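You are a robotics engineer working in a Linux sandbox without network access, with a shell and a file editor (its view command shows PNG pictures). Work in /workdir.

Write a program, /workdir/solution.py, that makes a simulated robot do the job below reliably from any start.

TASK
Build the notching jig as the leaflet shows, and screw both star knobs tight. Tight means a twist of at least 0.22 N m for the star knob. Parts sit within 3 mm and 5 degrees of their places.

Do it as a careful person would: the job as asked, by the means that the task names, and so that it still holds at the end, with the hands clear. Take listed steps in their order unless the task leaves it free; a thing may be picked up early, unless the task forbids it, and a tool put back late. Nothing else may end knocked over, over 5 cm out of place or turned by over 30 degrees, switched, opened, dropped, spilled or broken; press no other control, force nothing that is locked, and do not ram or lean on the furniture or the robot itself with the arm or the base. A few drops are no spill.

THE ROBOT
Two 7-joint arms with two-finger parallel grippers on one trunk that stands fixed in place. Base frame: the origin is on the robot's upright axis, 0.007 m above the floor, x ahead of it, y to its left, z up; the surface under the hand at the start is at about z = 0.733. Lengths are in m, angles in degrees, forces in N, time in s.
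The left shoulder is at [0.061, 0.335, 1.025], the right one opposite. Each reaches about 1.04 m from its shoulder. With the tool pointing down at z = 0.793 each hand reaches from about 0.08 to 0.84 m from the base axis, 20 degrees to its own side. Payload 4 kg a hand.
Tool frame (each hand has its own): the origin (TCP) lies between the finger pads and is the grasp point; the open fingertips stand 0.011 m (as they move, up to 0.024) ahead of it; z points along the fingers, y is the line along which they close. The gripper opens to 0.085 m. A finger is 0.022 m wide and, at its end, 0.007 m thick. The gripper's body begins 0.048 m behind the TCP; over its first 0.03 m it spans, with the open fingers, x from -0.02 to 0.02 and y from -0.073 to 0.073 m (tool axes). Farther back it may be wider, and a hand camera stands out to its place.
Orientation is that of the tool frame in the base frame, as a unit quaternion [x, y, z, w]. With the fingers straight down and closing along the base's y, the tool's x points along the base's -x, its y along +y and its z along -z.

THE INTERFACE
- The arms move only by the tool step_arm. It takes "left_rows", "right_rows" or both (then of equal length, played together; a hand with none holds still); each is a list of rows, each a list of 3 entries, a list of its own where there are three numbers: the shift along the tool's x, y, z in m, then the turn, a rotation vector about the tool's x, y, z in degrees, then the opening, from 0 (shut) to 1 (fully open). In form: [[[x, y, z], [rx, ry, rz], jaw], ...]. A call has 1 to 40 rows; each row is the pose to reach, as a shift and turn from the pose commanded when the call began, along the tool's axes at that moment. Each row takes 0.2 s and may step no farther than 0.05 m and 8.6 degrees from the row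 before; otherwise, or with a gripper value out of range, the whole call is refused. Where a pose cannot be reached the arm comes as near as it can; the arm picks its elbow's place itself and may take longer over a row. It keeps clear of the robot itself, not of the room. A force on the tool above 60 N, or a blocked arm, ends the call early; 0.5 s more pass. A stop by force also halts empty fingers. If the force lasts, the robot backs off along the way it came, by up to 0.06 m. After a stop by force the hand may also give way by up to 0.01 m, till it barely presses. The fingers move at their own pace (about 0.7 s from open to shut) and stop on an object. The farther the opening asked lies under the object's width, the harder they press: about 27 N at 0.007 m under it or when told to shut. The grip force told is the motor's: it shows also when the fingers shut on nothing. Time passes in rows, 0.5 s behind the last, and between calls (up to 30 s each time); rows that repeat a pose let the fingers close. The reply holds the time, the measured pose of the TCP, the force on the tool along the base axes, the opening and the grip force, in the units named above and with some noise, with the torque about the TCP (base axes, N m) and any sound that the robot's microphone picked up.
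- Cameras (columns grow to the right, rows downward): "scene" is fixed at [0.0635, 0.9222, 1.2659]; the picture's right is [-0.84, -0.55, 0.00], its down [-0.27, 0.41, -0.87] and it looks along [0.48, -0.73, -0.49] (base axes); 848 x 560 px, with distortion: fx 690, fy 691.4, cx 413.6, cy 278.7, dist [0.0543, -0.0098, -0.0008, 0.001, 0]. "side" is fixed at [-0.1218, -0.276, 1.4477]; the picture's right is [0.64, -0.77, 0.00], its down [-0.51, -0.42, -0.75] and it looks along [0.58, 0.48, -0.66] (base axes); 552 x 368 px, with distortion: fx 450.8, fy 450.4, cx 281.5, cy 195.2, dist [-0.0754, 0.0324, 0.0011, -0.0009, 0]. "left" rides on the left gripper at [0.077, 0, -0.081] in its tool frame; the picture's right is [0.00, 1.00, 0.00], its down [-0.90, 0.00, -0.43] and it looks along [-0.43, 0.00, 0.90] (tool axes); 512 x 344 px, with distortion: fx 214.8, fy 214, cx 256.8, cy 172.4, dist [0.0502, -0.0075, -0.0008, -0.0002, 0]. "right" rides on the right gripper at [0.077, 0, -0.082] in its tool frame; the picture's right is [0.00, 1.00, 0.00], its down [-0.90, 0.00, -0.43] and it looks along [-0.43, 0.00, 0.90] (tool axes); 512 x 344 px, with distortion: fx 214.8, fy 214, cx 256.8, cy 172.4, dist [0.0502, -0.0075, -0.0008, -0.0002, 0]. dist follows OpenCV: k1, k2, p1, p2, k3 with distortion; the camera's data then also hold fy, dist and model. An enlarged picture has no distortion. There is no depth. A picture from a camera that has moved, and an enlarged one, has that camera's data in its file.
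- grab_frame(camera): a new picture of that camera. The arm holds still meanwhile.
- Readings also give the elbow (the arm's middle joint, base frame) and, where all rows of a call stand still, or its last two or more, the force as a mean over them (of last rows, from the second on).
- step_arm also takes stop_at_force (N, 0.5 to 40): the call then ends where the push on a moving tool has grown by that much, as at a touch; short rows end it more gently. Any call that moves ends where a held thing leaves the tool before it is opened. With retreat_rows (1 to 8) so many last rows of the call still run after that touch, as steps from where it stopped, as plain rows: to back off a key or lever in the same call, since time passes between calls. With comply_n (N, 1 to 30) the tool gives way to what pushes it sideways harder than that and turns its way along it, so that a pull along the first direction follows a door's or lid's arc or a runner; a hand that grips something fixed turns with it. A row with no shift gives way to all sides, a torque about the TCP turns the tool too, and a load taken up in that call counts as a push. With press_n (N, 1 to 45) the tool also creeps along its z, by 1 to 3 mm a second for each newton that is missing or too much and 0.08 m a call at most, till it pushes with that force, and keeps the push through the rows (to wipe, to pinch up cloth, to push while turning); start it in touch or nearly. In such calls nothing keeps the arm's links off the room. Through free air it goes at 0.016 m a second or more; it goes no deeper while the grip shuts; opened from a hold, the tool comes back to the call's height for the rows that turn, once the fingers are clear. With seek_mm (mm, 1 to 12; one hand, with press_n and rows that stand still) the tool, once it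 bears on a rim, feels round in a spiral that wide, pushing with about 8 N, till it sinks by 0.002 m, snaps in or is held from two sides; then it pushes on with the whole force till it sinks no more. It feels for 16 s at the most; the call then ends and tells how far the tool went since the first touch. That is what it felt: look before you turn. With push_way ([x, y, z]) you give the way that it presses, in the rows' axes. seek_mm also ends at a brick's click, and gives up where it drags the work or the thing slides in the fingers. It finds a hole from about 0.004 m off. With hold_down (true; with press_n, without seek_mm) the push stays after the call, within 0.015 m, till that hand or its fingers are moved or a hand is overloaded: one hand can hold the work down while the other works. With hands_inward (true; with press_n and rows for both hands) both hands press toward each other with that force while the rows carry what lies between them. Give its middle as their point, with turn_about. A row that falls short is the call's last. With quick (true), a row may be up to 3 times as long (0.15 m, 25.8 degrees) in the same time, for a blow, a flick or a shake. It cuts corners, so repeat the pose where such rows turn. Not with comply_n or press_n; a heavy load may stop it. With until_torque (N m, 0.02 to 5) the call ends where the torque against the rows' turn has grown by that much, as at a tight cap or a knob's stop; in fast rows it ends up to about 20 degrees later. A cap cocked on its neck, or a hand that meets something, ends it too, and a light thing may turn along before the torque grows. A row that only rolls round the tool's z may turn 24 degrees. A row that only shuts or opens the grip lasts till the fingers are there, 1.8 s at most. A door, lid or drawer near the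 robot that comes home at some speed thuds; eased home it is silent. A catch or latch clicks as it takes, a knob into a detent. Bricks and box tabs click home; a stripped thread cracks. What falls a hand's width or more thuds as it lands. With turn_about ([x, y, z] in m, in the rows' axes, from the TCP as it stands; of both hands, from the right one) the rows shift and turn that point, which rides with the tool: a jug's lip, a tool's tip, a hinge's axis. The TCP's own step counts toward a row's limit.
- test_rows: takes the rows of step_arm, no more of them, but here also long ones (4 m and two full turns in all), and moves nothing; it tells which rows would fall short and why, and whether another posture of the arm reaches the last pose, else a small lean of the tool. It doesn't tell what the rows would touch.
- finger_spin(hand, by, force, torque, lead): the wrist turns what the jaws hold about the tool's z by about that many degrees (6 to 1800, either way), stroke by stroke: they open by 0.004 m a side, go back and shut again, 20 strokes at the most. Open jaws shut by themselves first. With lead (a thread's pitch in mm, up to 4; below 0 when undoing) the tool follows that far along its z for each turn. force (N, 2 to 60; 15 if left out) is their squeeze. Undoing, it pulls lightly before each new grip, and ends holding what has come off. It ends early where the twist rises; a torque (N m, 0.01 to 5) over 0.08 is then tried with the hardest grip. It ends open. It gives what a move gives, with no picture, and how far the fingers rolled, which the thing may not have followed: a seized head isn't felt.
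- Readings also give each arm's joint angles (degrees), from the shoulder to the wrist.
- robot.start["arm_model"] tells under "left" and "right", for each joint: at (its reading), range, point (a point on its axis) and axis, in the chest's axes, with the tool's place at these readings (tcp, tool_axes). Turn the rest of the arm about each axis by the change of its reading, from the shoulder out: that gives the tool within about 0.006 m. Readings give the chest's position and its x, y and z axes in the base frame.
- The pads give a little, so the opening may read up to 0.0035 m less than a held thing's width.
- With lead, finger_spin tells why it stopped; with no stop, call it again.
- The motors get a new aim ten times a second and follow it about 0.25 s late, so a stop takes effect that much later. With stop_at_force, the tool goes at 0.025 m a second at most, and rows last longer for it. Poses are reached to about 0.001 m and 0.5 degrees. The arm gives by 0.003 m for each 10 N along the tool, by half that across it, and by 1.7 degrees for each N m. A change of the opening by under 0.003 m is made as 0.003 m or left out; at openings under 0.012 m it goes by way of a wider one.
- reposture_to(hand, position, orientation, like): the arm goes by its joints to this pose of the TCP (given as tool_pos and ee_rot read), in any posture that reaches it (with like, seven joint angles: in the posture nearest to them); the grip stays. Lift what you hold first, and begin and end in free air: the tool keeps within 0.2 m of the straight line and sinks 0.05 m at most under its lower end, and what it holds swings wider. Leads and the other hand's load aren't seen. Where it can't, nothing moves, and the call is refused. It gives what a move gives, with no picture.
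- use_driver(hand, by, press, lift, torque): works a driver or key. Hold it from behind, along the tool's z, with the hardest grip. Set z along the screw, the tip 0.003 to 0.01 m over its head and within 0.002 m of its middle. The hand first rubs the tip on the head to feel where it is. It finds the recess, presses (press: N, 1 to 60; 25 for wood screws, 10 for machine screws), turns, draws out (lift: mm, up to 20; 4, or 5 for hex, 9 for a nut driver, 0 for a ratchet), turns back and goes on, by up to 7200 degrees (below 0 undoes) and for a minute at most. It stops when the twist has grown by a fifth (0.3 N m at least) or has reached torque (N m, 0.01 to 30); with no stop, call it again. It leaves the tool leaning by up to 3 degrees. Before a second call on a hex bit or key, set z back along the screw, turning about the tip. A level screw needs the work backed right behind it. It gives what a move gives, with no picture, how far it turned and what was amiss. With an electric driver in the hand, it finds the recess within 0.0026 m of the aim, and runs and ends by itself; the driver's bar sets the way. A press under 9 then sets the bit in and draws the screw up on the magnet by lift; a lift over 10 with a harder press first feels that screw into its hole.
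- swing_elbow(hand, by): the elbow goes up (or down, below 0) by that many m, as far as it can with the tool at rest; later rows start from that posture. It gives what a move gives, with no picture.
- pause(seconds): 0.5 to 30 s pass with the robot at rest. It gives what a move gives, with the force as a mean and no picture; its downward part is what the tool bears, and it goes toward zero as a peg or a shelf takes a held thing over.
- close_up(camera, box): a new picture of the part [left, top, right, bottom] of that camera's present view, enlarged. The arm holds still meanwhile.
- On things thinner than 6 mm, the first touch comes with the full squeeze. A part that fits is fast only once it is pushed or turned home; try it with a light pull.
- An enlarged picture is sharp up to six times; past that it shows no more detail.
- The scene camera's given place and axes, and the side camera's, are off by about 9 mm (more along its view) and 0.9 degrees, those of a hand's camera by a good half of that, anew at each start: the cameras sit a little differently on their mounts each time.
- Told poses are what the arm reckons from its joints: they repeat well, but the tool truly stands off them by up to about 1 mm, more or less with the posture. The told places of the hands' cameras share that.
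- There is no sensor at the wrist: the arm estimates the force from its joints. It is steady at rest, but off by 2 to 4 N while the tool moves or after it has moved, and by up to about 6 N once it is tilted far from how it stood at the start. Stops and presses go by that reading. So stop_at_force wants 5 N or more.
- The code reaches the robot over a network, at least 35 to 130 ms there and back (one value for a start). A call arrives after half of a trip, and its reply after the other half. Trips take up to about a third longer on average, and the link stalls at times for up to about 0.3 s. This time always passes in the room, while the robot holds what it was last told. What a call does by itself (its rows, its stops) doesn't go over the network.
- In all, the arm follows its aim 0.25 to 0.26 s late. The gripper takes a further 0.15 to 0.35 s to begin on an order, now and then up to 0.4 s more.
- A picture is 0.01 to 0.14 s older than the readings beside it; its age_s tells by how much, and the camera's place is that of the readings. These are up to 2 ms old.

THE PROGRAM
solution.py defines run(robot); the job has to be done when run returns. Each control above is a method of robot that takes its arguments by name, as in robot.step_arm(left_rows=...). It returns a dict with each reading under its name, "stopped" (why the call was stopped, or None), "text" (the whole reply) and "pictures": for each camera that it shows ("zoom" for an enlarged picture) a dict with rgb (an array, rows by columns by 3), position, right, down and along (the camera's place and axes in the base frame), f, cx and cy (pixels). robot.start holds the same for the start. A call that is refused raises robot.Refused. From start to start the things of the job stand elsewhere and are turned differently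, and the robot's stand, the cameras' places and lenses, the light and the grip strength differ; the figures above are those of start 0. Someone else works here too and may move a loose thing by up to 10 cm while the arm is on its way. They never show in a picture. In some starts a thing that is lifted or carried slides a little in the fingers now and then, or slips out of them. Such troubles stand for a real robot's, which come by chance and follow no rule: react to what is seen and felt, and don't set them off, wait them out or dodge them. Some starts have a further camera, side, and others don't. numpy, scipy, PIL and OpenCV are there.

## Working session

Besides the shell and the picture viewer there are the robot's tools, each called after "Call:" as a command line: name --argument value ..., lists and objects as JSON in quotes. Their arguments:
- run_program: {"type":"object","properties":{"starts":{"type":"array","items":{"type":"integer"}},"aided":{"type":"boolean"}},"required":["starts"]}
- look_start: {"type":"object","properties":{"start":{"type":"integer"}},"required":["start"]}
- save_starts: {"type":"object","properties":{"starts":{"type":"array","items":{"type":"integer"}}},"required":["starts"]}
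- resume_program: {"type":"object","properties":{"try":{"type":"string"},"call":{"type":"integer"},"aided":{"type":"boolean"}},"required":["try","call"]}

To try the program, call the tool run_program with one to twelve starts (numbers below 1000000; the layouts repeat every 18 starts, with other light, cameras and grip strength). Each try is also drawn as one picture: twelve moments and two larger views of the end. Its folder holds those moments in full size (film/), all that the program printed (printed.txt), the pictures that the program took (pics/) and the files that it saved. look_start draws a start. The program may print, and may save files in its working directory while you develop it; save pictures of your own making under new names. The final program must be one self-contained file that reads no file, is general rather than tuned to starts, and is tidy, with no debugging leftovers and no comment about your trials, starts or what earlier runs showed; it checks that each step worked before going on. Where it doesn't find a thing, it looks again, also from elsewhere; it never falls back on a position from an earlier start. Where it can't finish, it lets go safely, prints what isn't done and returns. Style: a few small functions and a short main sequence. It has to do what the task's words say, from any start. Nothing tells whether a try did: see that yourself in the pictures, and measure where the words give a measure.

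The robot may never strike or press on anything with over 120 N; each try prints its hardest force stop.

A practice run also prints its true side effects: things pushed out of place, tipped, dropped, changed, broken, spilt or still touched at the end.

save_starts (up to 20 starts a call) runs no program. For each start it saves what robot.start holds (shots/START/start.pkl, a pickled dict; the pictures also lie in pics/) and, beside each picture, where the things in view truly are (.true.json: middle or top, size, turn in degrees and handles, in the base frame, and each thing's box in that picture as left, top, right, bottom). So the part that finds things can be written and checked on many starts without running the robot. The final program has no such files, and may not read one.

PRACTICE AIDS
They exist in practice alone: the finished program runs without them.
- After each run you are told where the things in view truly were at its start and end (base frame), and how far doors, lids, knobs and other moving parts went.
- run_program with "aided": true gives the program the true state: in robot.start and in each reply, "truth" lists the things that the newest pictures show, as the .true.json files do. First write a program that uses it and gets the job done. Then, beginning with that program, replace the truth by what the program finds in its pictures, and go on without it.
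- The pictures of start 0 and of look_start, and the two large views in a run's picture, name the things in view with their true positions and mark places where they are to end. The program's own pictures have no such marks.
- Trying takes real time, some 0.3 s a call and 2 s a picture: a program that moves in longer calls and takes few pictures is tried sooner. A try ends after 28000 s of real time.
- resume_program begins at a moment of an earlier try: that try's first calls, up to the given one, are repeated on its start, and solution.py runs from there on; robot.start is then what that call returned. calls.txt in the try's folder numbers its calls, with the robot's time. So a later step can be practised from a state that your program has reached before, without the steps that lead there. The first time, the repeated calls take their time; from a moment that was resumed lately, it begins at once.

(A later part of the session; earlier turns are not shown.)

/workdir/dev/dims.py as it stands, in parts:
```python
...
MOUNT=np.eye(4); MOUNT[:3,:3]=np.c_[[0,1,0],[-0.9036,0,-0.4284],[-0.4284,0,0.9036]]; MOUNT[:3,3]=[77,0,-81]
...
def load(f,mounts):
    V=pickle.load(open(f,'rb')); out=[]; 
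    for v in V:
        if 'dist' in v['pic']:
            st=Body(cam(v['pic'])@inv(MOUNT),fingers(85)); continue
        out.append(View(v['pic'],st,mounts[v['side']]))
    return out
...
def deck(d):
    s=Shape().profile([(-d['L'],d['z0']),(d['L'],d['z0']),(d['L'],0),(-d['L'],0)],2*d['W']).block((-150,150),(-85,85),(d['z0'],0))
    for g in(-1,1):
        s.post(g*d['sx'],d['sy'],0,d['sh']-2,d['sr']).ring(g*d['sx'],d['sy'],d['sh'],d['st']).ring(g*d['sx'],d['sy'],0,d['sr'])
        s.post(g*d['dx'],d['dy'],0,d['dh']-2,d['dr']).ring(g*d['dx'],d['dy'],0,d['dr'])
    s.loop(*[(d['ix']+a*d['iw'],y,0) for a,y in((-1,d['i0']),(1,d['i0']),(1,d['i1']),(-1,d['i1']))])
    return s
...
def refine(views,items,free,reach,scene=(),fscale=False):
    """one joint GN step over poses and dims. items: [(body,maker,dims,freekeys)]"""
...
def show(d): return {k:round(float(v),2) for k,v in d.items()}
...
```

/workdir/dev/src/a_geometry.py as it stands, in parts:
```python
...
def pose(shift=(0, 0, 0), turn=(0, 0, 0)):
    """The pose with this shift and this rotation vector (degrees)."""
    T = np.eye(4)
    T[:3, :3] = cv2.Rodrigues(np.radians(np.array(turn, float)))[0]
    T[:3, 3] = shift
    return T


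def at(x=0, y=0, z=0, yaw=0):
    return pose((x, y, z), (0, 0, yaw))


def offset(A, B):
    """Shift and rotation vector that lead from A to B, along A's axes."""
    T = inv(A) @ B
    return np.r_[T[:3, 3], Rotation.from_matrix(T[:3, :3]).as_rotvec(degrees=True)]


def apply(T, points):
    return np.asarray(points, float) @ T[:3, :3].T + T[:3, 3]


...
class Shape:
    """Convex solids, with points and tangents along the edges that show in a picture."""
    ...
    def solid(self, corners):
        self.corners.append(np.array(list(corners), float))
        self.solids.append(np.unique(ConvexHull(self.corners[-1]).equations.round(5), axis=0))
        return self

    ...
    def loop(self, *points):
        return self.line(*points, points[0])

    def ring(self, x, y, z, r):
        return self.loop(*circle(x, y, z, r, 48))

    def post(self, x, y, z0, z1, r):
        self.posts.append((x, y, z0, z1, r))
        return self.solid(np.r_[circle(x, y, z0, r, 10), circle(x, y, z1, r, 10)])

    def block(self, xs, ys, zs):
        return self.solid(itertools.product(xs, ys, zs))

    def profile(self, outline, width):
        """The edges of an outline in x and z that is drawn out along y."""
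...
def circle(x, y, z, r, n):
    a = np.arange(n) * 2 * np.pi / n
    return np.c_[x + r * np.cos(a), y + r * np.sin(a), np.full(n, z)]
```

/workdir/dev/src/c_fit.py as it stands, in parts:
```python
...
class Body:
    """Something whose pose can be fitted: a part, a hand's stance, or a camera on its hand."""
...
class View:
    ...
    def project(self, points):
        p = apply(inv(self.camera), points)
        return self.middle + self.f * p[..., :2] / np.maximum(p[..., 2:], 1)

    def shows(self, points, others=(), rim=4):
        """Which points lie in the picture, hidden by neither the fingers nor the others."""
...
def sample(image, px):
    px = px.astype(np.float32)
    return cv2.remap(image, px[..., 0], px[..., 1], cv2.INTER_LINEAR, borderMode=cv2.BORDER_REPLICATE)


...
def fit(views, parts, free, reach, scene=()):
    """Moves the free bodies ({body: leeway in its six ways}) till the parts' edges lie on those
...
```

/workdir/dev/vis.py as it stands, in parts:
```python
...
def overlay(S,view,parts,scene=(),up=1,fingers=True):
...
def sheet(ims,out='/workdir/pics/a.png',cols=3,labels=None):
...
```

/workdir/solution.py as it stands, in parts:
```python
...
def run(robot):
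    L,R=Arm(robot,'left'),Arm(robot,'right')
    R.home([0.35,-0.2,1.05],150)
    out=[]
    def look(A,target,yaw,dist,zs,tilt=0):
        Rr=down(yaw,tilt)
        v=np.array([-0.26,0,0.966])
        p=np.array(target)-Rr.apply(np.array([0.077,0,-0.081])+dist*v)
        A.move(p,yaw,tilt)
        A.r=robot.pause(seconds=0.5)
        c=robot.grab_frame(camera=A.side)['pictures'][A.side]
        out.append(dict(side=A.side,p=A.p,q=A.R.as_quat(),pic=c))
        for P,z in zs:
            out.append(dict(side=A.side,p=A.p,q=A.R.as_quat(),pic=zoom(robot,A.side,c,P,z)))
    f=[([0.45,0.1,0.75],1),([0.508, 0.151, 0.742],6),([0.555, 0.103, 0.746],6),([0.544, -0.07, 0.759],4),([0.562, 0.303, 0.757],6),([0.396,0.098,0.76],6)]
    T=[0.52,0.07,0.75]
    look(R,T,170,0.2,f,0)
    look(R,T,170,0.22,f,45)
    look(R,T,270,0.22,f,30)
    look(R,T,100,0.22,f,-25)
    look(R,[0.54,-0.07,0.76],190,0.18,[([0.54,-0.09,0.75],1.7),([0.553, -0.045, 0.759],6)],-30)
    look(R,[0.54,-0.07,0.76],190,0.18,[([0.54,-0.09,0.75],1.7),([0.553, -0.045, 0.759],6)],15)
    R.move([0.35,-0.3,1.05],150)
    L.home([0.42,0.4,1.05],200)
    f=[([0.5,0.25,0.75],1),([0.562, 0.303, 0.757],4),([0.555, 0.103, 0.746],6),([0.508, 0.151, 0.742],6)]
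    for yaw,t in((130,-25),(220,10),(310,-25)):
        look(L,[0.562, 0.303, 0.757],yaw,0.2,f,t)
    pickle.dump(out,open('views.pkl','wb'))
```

```bash
cd /workdir && cp runs/008_start0/views.pkl dev/views1.pkl && cat > dev/dims2.py <<'E'
import sys; sys.path.insert(0,'/workdir/dev')
from dims import *
def index(d): return Shape().profile([(-d['a'],0),(d['a'],0),(d['a'],d['h']),(-d['a'],d['h'])],d['w']).block((-d['a'],d['a']),(-d['w']/2,d['w']/2),(0,d['h']))
def stop(d):
    a,b,h,g=d['a'],d['b'],d['h'],d['g']; ys=(-d['w']/2,d['w']/2)
    return Shape().profile([(-a,0),(-b,0),(-b,g),(b,g),(b,0),(a,0),(a,h),(-a,h)],d['w']).block((-a,-b),ys,(0,h)).block((b,a),ys,(0,h)).block((-a,a),ys,(g,h))
def washer(d): return Shape().post(0,0,0,d['h'],d['r']).ring(0,0,0,d['r']).ring(0,0,d['h'],d['r']).ring(0,0,d['h'],d['ri'])
def holder(d):
    s=index(d); s.loop(*[(x,y,d['h']) for x,y in((d['x0'],-d['y']),(d['x1'],-d['y']),(d['x1'],d['y']),(d['x0'],d['y']))])
    for x in(d['p0'],d['p1']): s.post(x,0,d['h'],24,d['pr']).ring(x,0,d['h'],d['pr'])
    return s
def knob(d):
    s=Shape().post(0,0,0,d['z0'],d['hub']).ring(0,0,d['h'],d['br']).ring(0,0,0,d['hub']); s.solid(np.r_[circle(0,0,d['z0'],18,10),circle(0,0,d['h'],18,10)])
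    return s
def deck2(d):
    s=deck(d)
    for g in(-1,1): s.ring(g*d['dx'],d['dy'],d['dh'],d['dt'])
    return s
m={k:Body(MOUNT.copy()) for k in('left','right')}; V=load('/workdir/dev/views1.pkl',m)
m['left'].T=MOUNT@pose((-1.75,.51,-5.45),(-.12,.33,.15)); m['left'].T0=m['left'].T
dd=dict(L=150,W=85,z0=-12,sx=125,sy=58,sh=53.2,sr=4,st=3,dx=100,dy=-70,dh=13,dt=2.8,dr=4,ix=52,iw=3.3,i0=27.5,i1=68.5)
di=dict(a=3,h=18,w=40); ds=dict(a=20.5,b=10.5,h=48,g=32,w=30); dw=dict(h=3,r=12,ri=4.3); dh=dict(a=80,h=14,w=80,x0=52,x1=60,y=21,p0=-52,p1=2,pr=8); dk=dict(z0=13,h=25,br=6,hub=9)
D=Body(at(354.1,212.7,753,75),deck2(dd)); I=Body(at(508,151,733,-172),index(di)); P=Body(at(562,303,733,-140),stop(ds)); W=Body(at(553,-45,757),washer(dw)); W2=Body(at(535,-96,757),washer(dw)); H=Body(at(536,-94,733,-109),holder(dh)); K=Body(at(555,103,733,-34),knob(dk))
flat=(5,5,5,.1,.1,2); rnd=(5,5,5,.1,.1,.001)
print(fit(V,[D,H,P,I],{H:flat,P:flat,I:flat,m['right']:(5,5,5,.6,.6,.6)},8),offset(MOUNT,m['right'].T))
st=list(dict.fromkeys(v.stance for v in V))
for s in st+[D,I,P,W,W2,H,K]: s.T0=s.T
free={D:flat,I:flat,P:flat,W:rnd,W2:rnd,H:flat,K:(5,5,.1,.1,.1,.001),m['right']:(5,5,5,.6,.6,.6),m['left']:(.2,.2,.2,.05,.05,.05),**{s:(.4,.4,.4,.08,.08,.08) for s in st}}
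items=[(D,deck2,dd,['dh','dt','sh'])]+[(b,f,d,list(d)) for b,f,d in((I,index,di),(P,stop,ds),(W,washer,dw),(W2,washer,dict(dw)),(H,holder,dh),(K,knob,dk))]
for r in(3,3,2,2,1.5,1,1,.6,.4,.3,.3,.3): res=refine(V,items,free,r)
print(res)
for b,_,d,k in items: print(offset(np.eye(4),b.T),show({a:d[a] for a in k}))
print(offset(MOUNT,m['right'].T))
for s in st: print(offset(s.T0,s.T))
parts=[i[0] for i in items]
ims=[overlay(S,V[k],parts) for k in(2,8,20,25,27,29,19)]
# knob top rectified
g=np.stack(np.meshgrid((np.arange(512)-256)/8,(173-np.arange(346))/8),-1)
for k in(2,14):
    im=np.clip(sample(V[k].rgb,V[k].project(apply(K.T,np.dstack([g,np.full(g.shape[:2],dk['h'])]))))*2,0,255).astype(np.uint8)
    for r in(13,14,15,20): 
        for a in np.arange(0,6.28,.05): im[int(173+r*8*np.sin(a)),int(256+r*8*np.cos(a))]=(255,0,0)
    ims.append(im)
sheet(ims)
pickle.dump(([v.stance.T for v in V],m['left'].T,m['right'].T,K.T),open('/workdir/dev/v1fit.pkl','wb'))
E
python3 dev/dims2.py
```

```text
cp: cannot stat 'runs/008_start0/views.pkl': No such file or directory
python3.13: can't open file '/workdir/dev/dims2.py': [Errno 2] No such file or directory
```

View /workdir/pics/a.png

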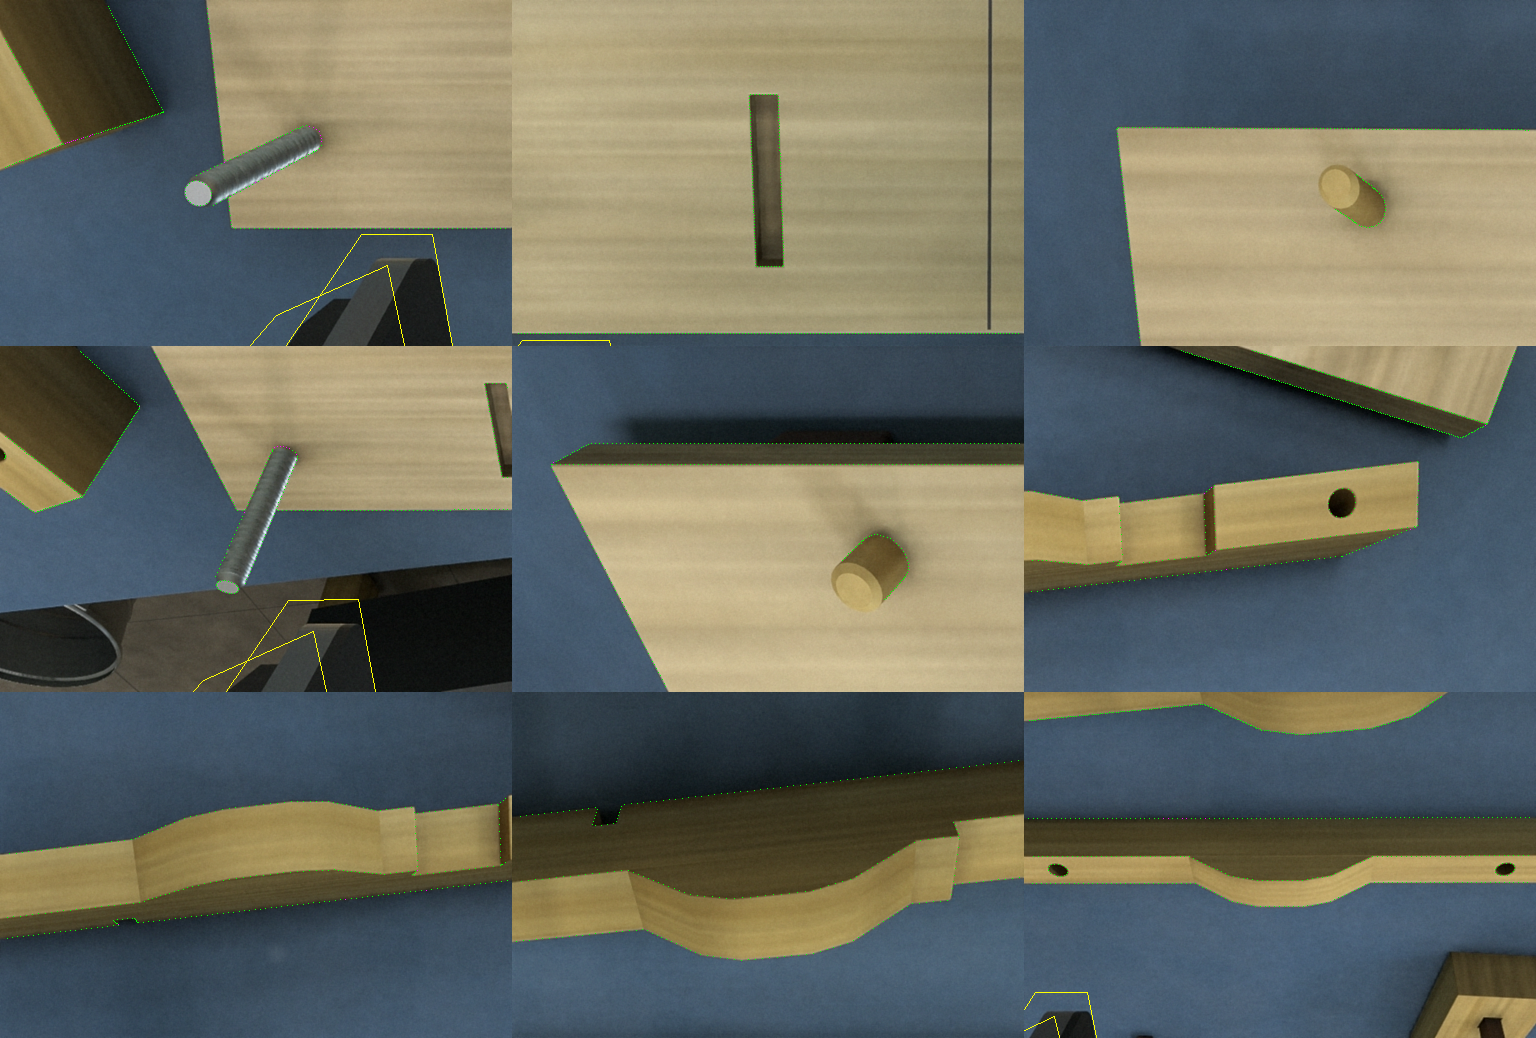

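```bash
cd /workdir && cut -c1-220 runs/008_start0/log.txt; sed -i 's/look(R,T,170,0.22,f,45)/look(R,T,20,0.22,f,-25)/; s/look(R,T,270,0.22,f,30)/look(R,T,110,0.22,f,10)/; s/look(R,T,100,0.22,f,-25)/look(R,T,220,0.22,f,50)/; s/look(R,T,20,/look(R,T,70,/; s/0.76\],190,0.18,\(.*\),-30)/0.76],90,0.18,\1,-35)/' solution.py; grep -n "look(" solution.py
```

```text
home 10.3 [ 0.3502 -0.1998  1.0498] [ 24.    2.1   0.3 103.7  -0.2  74.1 -53.5] [np.float64(24.145541960421657), 15, 0, 95, 0, 70, np.float64(-54.14554196042165)]
right move [0.4954 0.0743 0.8622] 170 0 err [-0.1 -0.9 -1.5] [0.59 0.18 0.02] None [ 39.9  48.3  -5.9  67.4   5.   65.1 -56. ] [-1.9, 2.7, -0.6]
right move [0.4146 0.0886 0.829 ] 170 45 err [ 1.  -0.5  0.4] [0.11 0.41 0.01] None [  93.1   50.2   32.3  101.    38.5   33.  -115.2] [1.1, 1.7, -0.7]
right move [ 0.52   -0.0129  0.854 ] 270 30 err [0.1 0.2 1.1] [ 0.19 -0.08  0.22] None [ 13.7  40.1  -8.9  96.2 143.  -39.  -81.8] [-4.2, 0.9, 1.1]
48:    def look(A,target,yaw,dist,zs,tilt=0):
60:    look(R,T,170,0.2,f,0)
61:    look(R,T,70,0.22,f,-25)
62:    look(R,T,110,0.22,f,10)
63:    look(R,T,220,0.22,f,50)
64:    look(R,[0.54,-0.07,0.76],90,0.18,[([0.54,-0.09,0.75],1.7),([0.553, -0.045, 0.759],6)],-35)
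65:    look(R,[0.54,-0.07,0.76],190,0.18,[([0.54,-0.09,0.75],1.7),([0.553, -0.045, 0.759],6)],15)
70:        look(L,[0.562, 0.303, 0.757],yaw,0.2,f,t)
```

Call:
run_program --starts '[0]' --aided true

```text
start 0: the program ran to its end; ended at 67 s after 71 calls; force stops 0; side effects: none; picture: runs/009_start0/film.png
truly, at the start (base frame, m): jig deck middle [0.354, 0.213, 0.77], turned 75.0 degrees; low bridge middle [0.515, 0.539, 0.752], turned -180.0 degrees; dark index block middle [0.508, 0.151, 0.742], turned -172.0 degrees; notched fence middle [0.496, 0.426, 0.764], turned 6.0 degrees; stop block middle [0.562, 0.303, 0.757], turned -140.0 degrees; washer middle [0.553, -0.045, 0.759], turned -109.0 degrees; washer middle [0.535, -0.096, 0.759], turned -109.0 degrees; star knob middle [0.372, -0.166, 0.746], turned -116.0 degrees; star knob middle [0.555, 0.103, 0.746], turned -34.0 degrees; dark wedge middle [0.394, 0.671, 0.777], turned -96.0 degrees; dark wedge middle [0.4, 0.731, 0.777], turned -96.0 degrees; wedge holder middle [0.397, 0.701, 0.748], turned -96.0 degrees; washer holder middle [0.536, -0.094, 0.748], turned -109.0 degrees; leaflet middle [0.778, 0.223, 0.866], turned -92.0 degrees
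truly, at the end (base frame, m): jig deck middle [0.354, 0.213, 0.77], turned 75.0 degrees; low bridge middle [0.515, 0.539, 0.752], turned -180.0 degrees; dark index block middle [0.508, 0.151, 0.742], turned -172.0 degrees; notched fence middle [0.496, 0.426, 0.764], turned 6.0 degrees; stop block middle [0.562, 0.303, 0.757], turned -140.0 degrees; washer middle [0.553, -0.045, 0.759], turned -109.0 degrees; washer middle [0.535, -0.096, 0.759], turned -109.0 degrees; star knob middle [0.372, -0.166, 0.746], turned -116.0 degrees; star knob middle [0.555, 0.103, 0.746], turned -34.0 degrees; leaflet middle [0.778, 0.223, 0.866], turned -92.0 degrees; dark wedge middle [0.394, 0.671, 0.777], turned -96.0 degrees; washer holder middle [0.536, -0.094, 0.748], turned -109.0 degrees; wedge holder middle [0.397, 0.701, 0.748], turned -96.0 degrees; dark wedge middle [0.4, 0.731, 0.777], turned -96.0 degrees
```

```bash
cd /workdir && cp runs/009_start0/views.pkl dev/views1.pkl; cat > dev/dims2.py <<'E'
import sys; sys.path.insert(0,'/workdir/dev')
from dims import *
def index(d): return Shape().profile([(-d['a'],0),(d['a'],0),(d['a'],d['h']),(-d['a'],d['h'])],d['w']).block((-d['a'],d['a']),(-d['w']/2,d['w']/2),(0,d['h']))
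def stop(d):
    a,b,h,g=d['a'],d['b'],d['h'],d['g']; ys=(-d['w']/2,d['w']/2)
    return Shape().profile([(-a,0),(-b,0),(-b,g),(b,g),(b,0),(a,0),(a,h),(-a,h)],d['w']).block((-a,-b),ys,(0,h)).block((b,a),ys,(0,h)).block((-a,a),ys,(g,h))
def washer(d): return Shape().post(0,0,0,d['h'],d['r']).ring(0,0,0,d['r']).ring(0,0,d['h'],d['r']).ring(0,0,d['h'],d['ri'])
def holder(d):
    s=index(d); s.loop(*[(x,y,d['h']) for x,y in((d['x0'],-d['y']),(d['x1'],-d['y']),(d['x1'],d['y']),(d['x0'],d['y']))])
    for x in(d['p0'],d['p1']): s.post(x,0,d['h'],24,d['pr']).ring(x,0,d['h'],d['pr'])
    return s
def knob(d):
    s=Shape().post(0,0,0,d['z0'],d['hub']).ring(0,0,d['h'],d['br']).ring(0,0,0,d['hub']); s.solid(np.r_[circle(0,0,d['z0'],18,10),circle(0,0,d['h'],18,10)])
    return s
def deck2(d):
    s=deck(d)
    for g in(-1,1): s.ring(g*d['dx'],d['dy'],d['dh'],d['dt'])
    return s
m={k:Body(MOUNT.copy()) for k in('left','right')}; V=load('/workdir/dev/views1.pkl',m)
m['left'].T=MOUNT@pose((-1.75,.51,-5.45),(-.12,.33,.15)); m['left'].T0=m['left'].T
dd=dict(L=150,W=85,z0=-12,sx=125,sy=58,sh=53.2,sr=4,st=3,dx=100,dy=-70,dh=13,dt=2.8,dr=4,ix=52,iw=3.3,i0=27.5,i1=68.5)
di=dict(a=3,h=18,w=40); ds=dict(a=20.5,b=10.5,h=48,g=32,w=30); dw=dict(h=3,r=12,ri=4.3); dh=dict(a=80,h=14,w=80,x0=52,x1=60,y=21,p0=-52,p1=2,pr=8); dk=dict(z0=13,h=25,br=6,hub=9)
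D=Body(at(354.1,212.7,753,75),deck2(dd)); I=Body(at(508,151,733,-172),index(di)); P=Body(at(562,303,733,-140),stop(ds)); W=Body(at(553,-45,757),washer(dw)); W2=Body(at(535,-96,757),washer(dw)); H=Body(at(536,-94,733,-109),holder(dh)); K=Body(at(555,103,733,-34),knob(dk))
flat=(5,5,5,.1,.1,2); rnd=(5,5,5,.1,.1,.001)
print(fit(V,[D,H,P,I],{H:flat,P:flat,I:flat,m['right']:(5,5,5,.6,.6,.6)},8),offset(MOUNT,m['right'].T))
st=list(dict.fromkeys(v.stance for v in V))
for s in st+[D,I,P,W,W2,H,K]: s.T0=s.T
free={D:flat,I:flat,P:flat,W:rnd,W2:rnd,H:flat,K:(5,5,.1,.1,.1,.001),m['right']:(5,5,5,.6,.6,.6),m['left']:(.2,.2,.2,.05,.05,.05),**{s:(.4,.4,.4,.08,.08,.08) for s in st}}
items=[(D,deck2,dd,['dh','dt','sh'])]+[(b,f,d,list(d)) for b,f,d in((I,index,di),(P,stop,ds),(W,washer,dw),(W2,washer,dict(dw)),(H,holder,dh),(K,knob,dk))]
for r in(3,3,2,2,1.5,1,1,.6,.4,.3,.3,.3): res=refine(V,items,free,r)
print(res)
for b,_,d,k in items: print(offset(np.eye(4),b.T),show({a:d[a] for a in k}))
print(offset(MOUNT,m['right'].T))
for s in st: print(offset(s.T0,s.T))
parts=[i[0] for i in items]
ims=[overlay(S,V[k],parts) for k in(8,20,25,26,29,19)]
g=np.stack(np.meshgrid((np.arange(512)-256)/8,(173-np.arange(346))/8),-1)
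for k in(2,14):
    im=np.clip(sample(V[k].rgb,V[k].project(apply(K.T,np.dstack([g,np.full(g.shape[:2],dk['h'])]))))*2,0,255).astype(np.uint8)
    for r in(15,20): 
        for a in np.arange(0,6.28,.03): im[int(173+r*8*np.sin(a)),int(256+r*8*np.cos(a))]=(255,0,0)
    ims.append(im)
sheet(ims+[overlay(S,V[27],parts)])
pickle.dump(([v.stance.T for v in V],m['left'].T,m['right'].T,K.T),open('/workdir/dev/v1fit.pkl','wb'))
E
python3 dev/dims2.py
```

```text
0.8397411782409149 [ 1.72 -0.96  4.78  0.07  0.2  -0.01]
0.19382885098457336
[354.01 212.83 753.72   0.16   0.07  74.96] {'dh': 12.83, 'dt': 4.03, 'sh': 51.11}
[ 507.62  150.98  734.46    0.05    0.06 -172.24] {'a': 3.02, 'h': 16.07, 'w': 40.11}
[ 561.47  302.66  733.73    0.04    0.12 -140.17] {'a': 20.17, 'b': 10.41, 'h': 47.26, 'g': 29.94, 'w': 29.4}
[552.5  -45.14 757.37   0.1   -0.02   0.  ] {'h': 3.03, 'r': 12.05, 'ri': 4.34}
[534.59 -96.21 757.28   0.01  -0.     0.  ] {'h': 3.07, 'r': 12.03, 'ri': 4.33}
[ 535.2   -94.29  733.27    0.04    0.08 -109.34] {'a': 80.09, 'h': 13.79, 'w': 80.06, 'x0': 51.16, 'x1': 59.0, 'y': 21.13, 'p0': -52.19, 'p1': 2.05, 'pr': 7.91}
[553.52 103.25 733.01  -0.07   0.06 -34.  ] {'z0': 13.0, 'h': 25.56, 'br': 5.98, 'hub': 9.1}
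[ 2.05 -1.07  4.05  0.01  0.13  0.02]
[-0.06 -0.03  0.08  0.03  0.07  0.01]
[-0.08  0.   -0.26  0.04 -0.07 -0.03]
[-0.22 -0.16  0.26  0.01  0.01  0.02]
[ 0.3  -0.1  -0.23 -0.08 -0.01  0.01]
[ 0.    0.03  0.04 -0.02 -0.03 -0.01]
[ 0.05  0.25  0.12  0.01  0.04 -0.  ]
[-0.05 -0.04  0.27  0.01 -0.   -0.05]
[-0.04  0.13  0.23  0.03 -0.02  0.03]
[-0.1  -0.14 -0.06 -0.05 -0.02 -0.01]
```

View /workdir/pics/a.png

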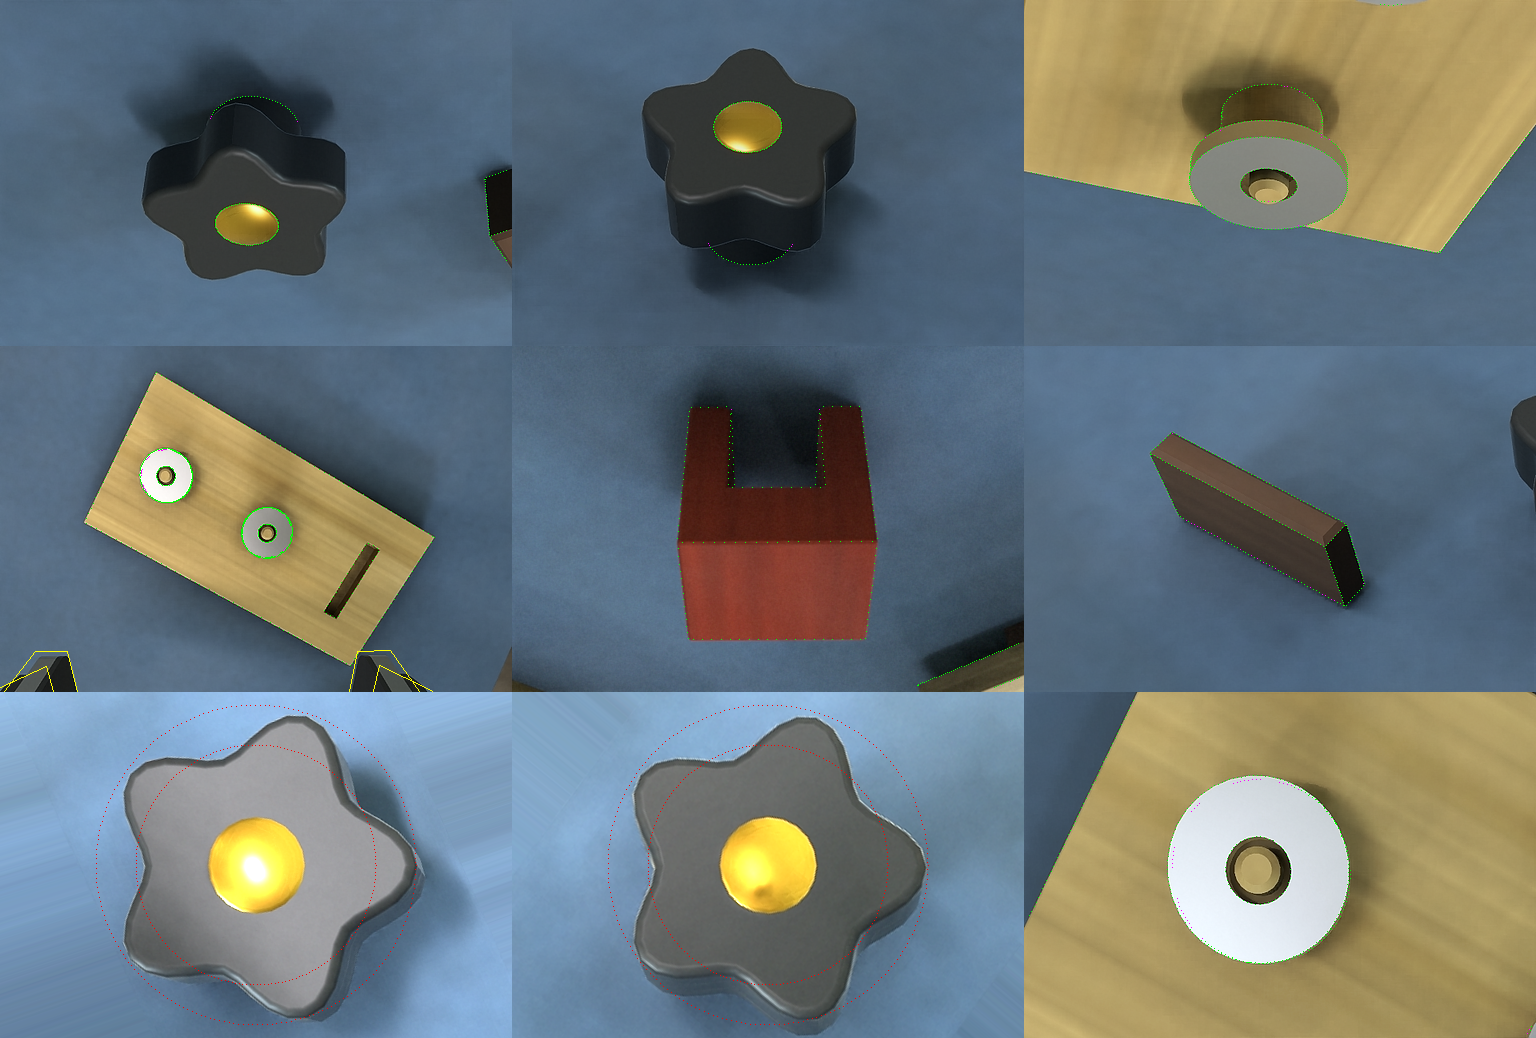

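```bash
cd /workdir
cat > dev/dims3.py <<'E'
import sys; sys.path.insert(0,'/workdir/dev')
from dims import *
m={k:Body(MOUNT.copy()) for k in('left','right')}; V=load('/workdir/dev/views1.pkl',m)
ts,m['left'].T,m['right'].T,KT=pickle.load(open('/workdir/dev/v1fit.pkl','rb'))
for v,t in zip(V,ts): v.stance.T=t; v.stance.T0=t
def knob(d):
    s=Shape().post(0,0,0,12.1,d['hub']).ring(0,0,d['h'],d['br']).ring(0,0,0,d['hub'])
    a=np.radians(np.arange(0,360,2.0)); r=d['r']+d['a']*np.cos(5*a)+d['b']*np.cos(10*a)
    rims=[np.c_[r*np.cos(a),r*np.sin(a),np.full(180,z)] for z in(d['z0'],d['z1'])]
    for rim in rims: s.loop(*rim)
    for k in range(5): s.solid(np.vstack([rim[(k*36+np.array([-18,-7,-4,0,4,7,18,90]))%180] for rim in rims]))
    return s
dk=dict(z0=14,z1=24.7,h=25.4,br=6,hub=9,r=16.8,a=3,b=0)
K=Body(KT,knob(dk)); st=list(dict.fromkeys(v.stance for v in V))
for r in(2,2,1.5,1,1,.6,.4,.3,.3,.3): res=refine(V,[(K,knob,dk,list(dk))],{K:(5,5,5,.1,.1,5),**{s:(.2,.2,.2,.01,.01,.01) for s in st}},r)
print(res,offset(np.eye(4),K.T),show(dk))
for v in V:
    if v.f>1000 and v.shows(K.T[None,:3,3])[0]:
        B=Body(K.T.copy(),K.shape); q=fit([v],[B],{B:(3,3,3,3,3,5)},1); print(round(q,2),offset(K.T,B.T))
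E
python3 dev/dims3.py
```

```text
0.38119829446077347 [553.42 103.07 733.18  -0.73   0.25 -33.78] {'z0': 12.88, 'z1': 24.83, 'h': 25.21, 'br': 5.99, 'hub': 9.11, 'r': 16.75, 'a': 2.78, 'b': 0.06}
0.93 [ 0.77 -0.08  1.27  0.47 -1.13 -0.16]
0.85 [ 0.08 -0.17  0.11 -0.15 -0.29 -0.16]
0.93 [-0.29 -0.5   1.11 -0.31  0.76  0.1 ]
0.89 [-0.26 -0.53  0.4  -0.29  0.44  0.  ]
0.75 [ 0.49 -0.44 -0.38  0.25 -0.01 -0.74]
0.72 [ 0.03 -0.01  0.01  0.36  0.4  -1.73]
```

```bash
cd /workdir && for n in 40 50 60; do sed "s/np.arange(0,360,2.0)/np.arange($n)*360\/$n/; s/np.full(180,z)/np.full($n,z)/; s/(k\*36+np.array(\[-18,-7,-4,0,4,7,18,90\]))%180/(k*$n\/\/5+np.array([-$n\/\/10,-1,0,1,$n\/\/10,$n\/\/2]))%$n/; s/K:(5,5,5,.1,.1,5)/K:(5,5,5,.001,.001,5)/; s/s.solid(np.vstack(\(.*\) for rim in rims\]))/s.solid(np.vstack(\1*(.96,.96,1) for rim in rims]))/" dev/dims3.py > /tmp/d3.py; python3 /tmp/d3.py; done
```

```text
0.34903547167778015 [553.51 103.24 733.13  -0.07   0.06 -33.79] {'z0': 13.15, 'z1': 24.72, 'h': 25.44, 'br': 5.98, 'hub': 9.09, 'r': 16.96, 'a': 2.91, 'b': 0.02}
0.93 [ 0.5  -0.02  0.63  0.22 -0.93 -0.13]
0.82 [-0.03 -0.3   0.13 -0.56  0.04 -0.01]
0.92 [-0.24 -0.43  0.29 -0.85  0.55  0.19]
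0.8 [-0.09 -0.22  0.01 -0.57  0.21 -0.09]
0.79 [ 0.81 -0.71 -0.57 -0.02 -0.71  0.44]
0.74 [ 0.33 -0.3  -0.21  0.19 -0.22  0.89]
0.3461511433124542 [553.51 103.23 733.14  -0.07   0.06 -33.76] {'z0': 13.2, 'z1': 24.66, 'h': 25.44, 'br': 5.98, 'hub': 9.1, 'r': 16.98, 'a': 2.85, 'b': 0.02}
0.92 [ 0.33  0.06  0.48  0.33 -0.59 -0.14]
0.82 [ 0.04 -0.13  0.02 -0.4  -0.18 -0.1 ]
0.92 [-0.35 -0.36 -0.06 -0.92  0.79  0.14]
0.81 [-0.07 -0.06 -0.12 -0.47  0.25  0.02]
0.81 [ 0.7  -0.59 -0.46 -0.13 -0.62  0.3 ]
0.74 [ 0.67 -0.57 -0.46  0.13 -0.22  0.79]
0.3419470936059952 [553.5  103.23 733.16  -0.07   0.06 -33.78] {'z0': 13.18, 'z1': 24.62, 'h': 25.42, 'br': 5.98, 'hub': 9.1, 'r': 16.98, 'a': 2.82, 'b': 0.01}
0.92 [ 0.2   0.04  0.5   0.28 -0.23 -0.11]
0.82 [-0.01 -0.16 -0.   -0.55  0.    0.28]
0.91 [-0.34 -0.3  -0.12 -0.82  0.79  0.13]
0.82 [-0.08 -0.09 -0.11 -0.56  0.29 -0.04]
0.79 [ 0.73 -0.62 -0.44 -0.34 -0.63  0.07]
0.75 [ 0.87 -0.72 -0.61  0.23 -0.24  0.69]
```

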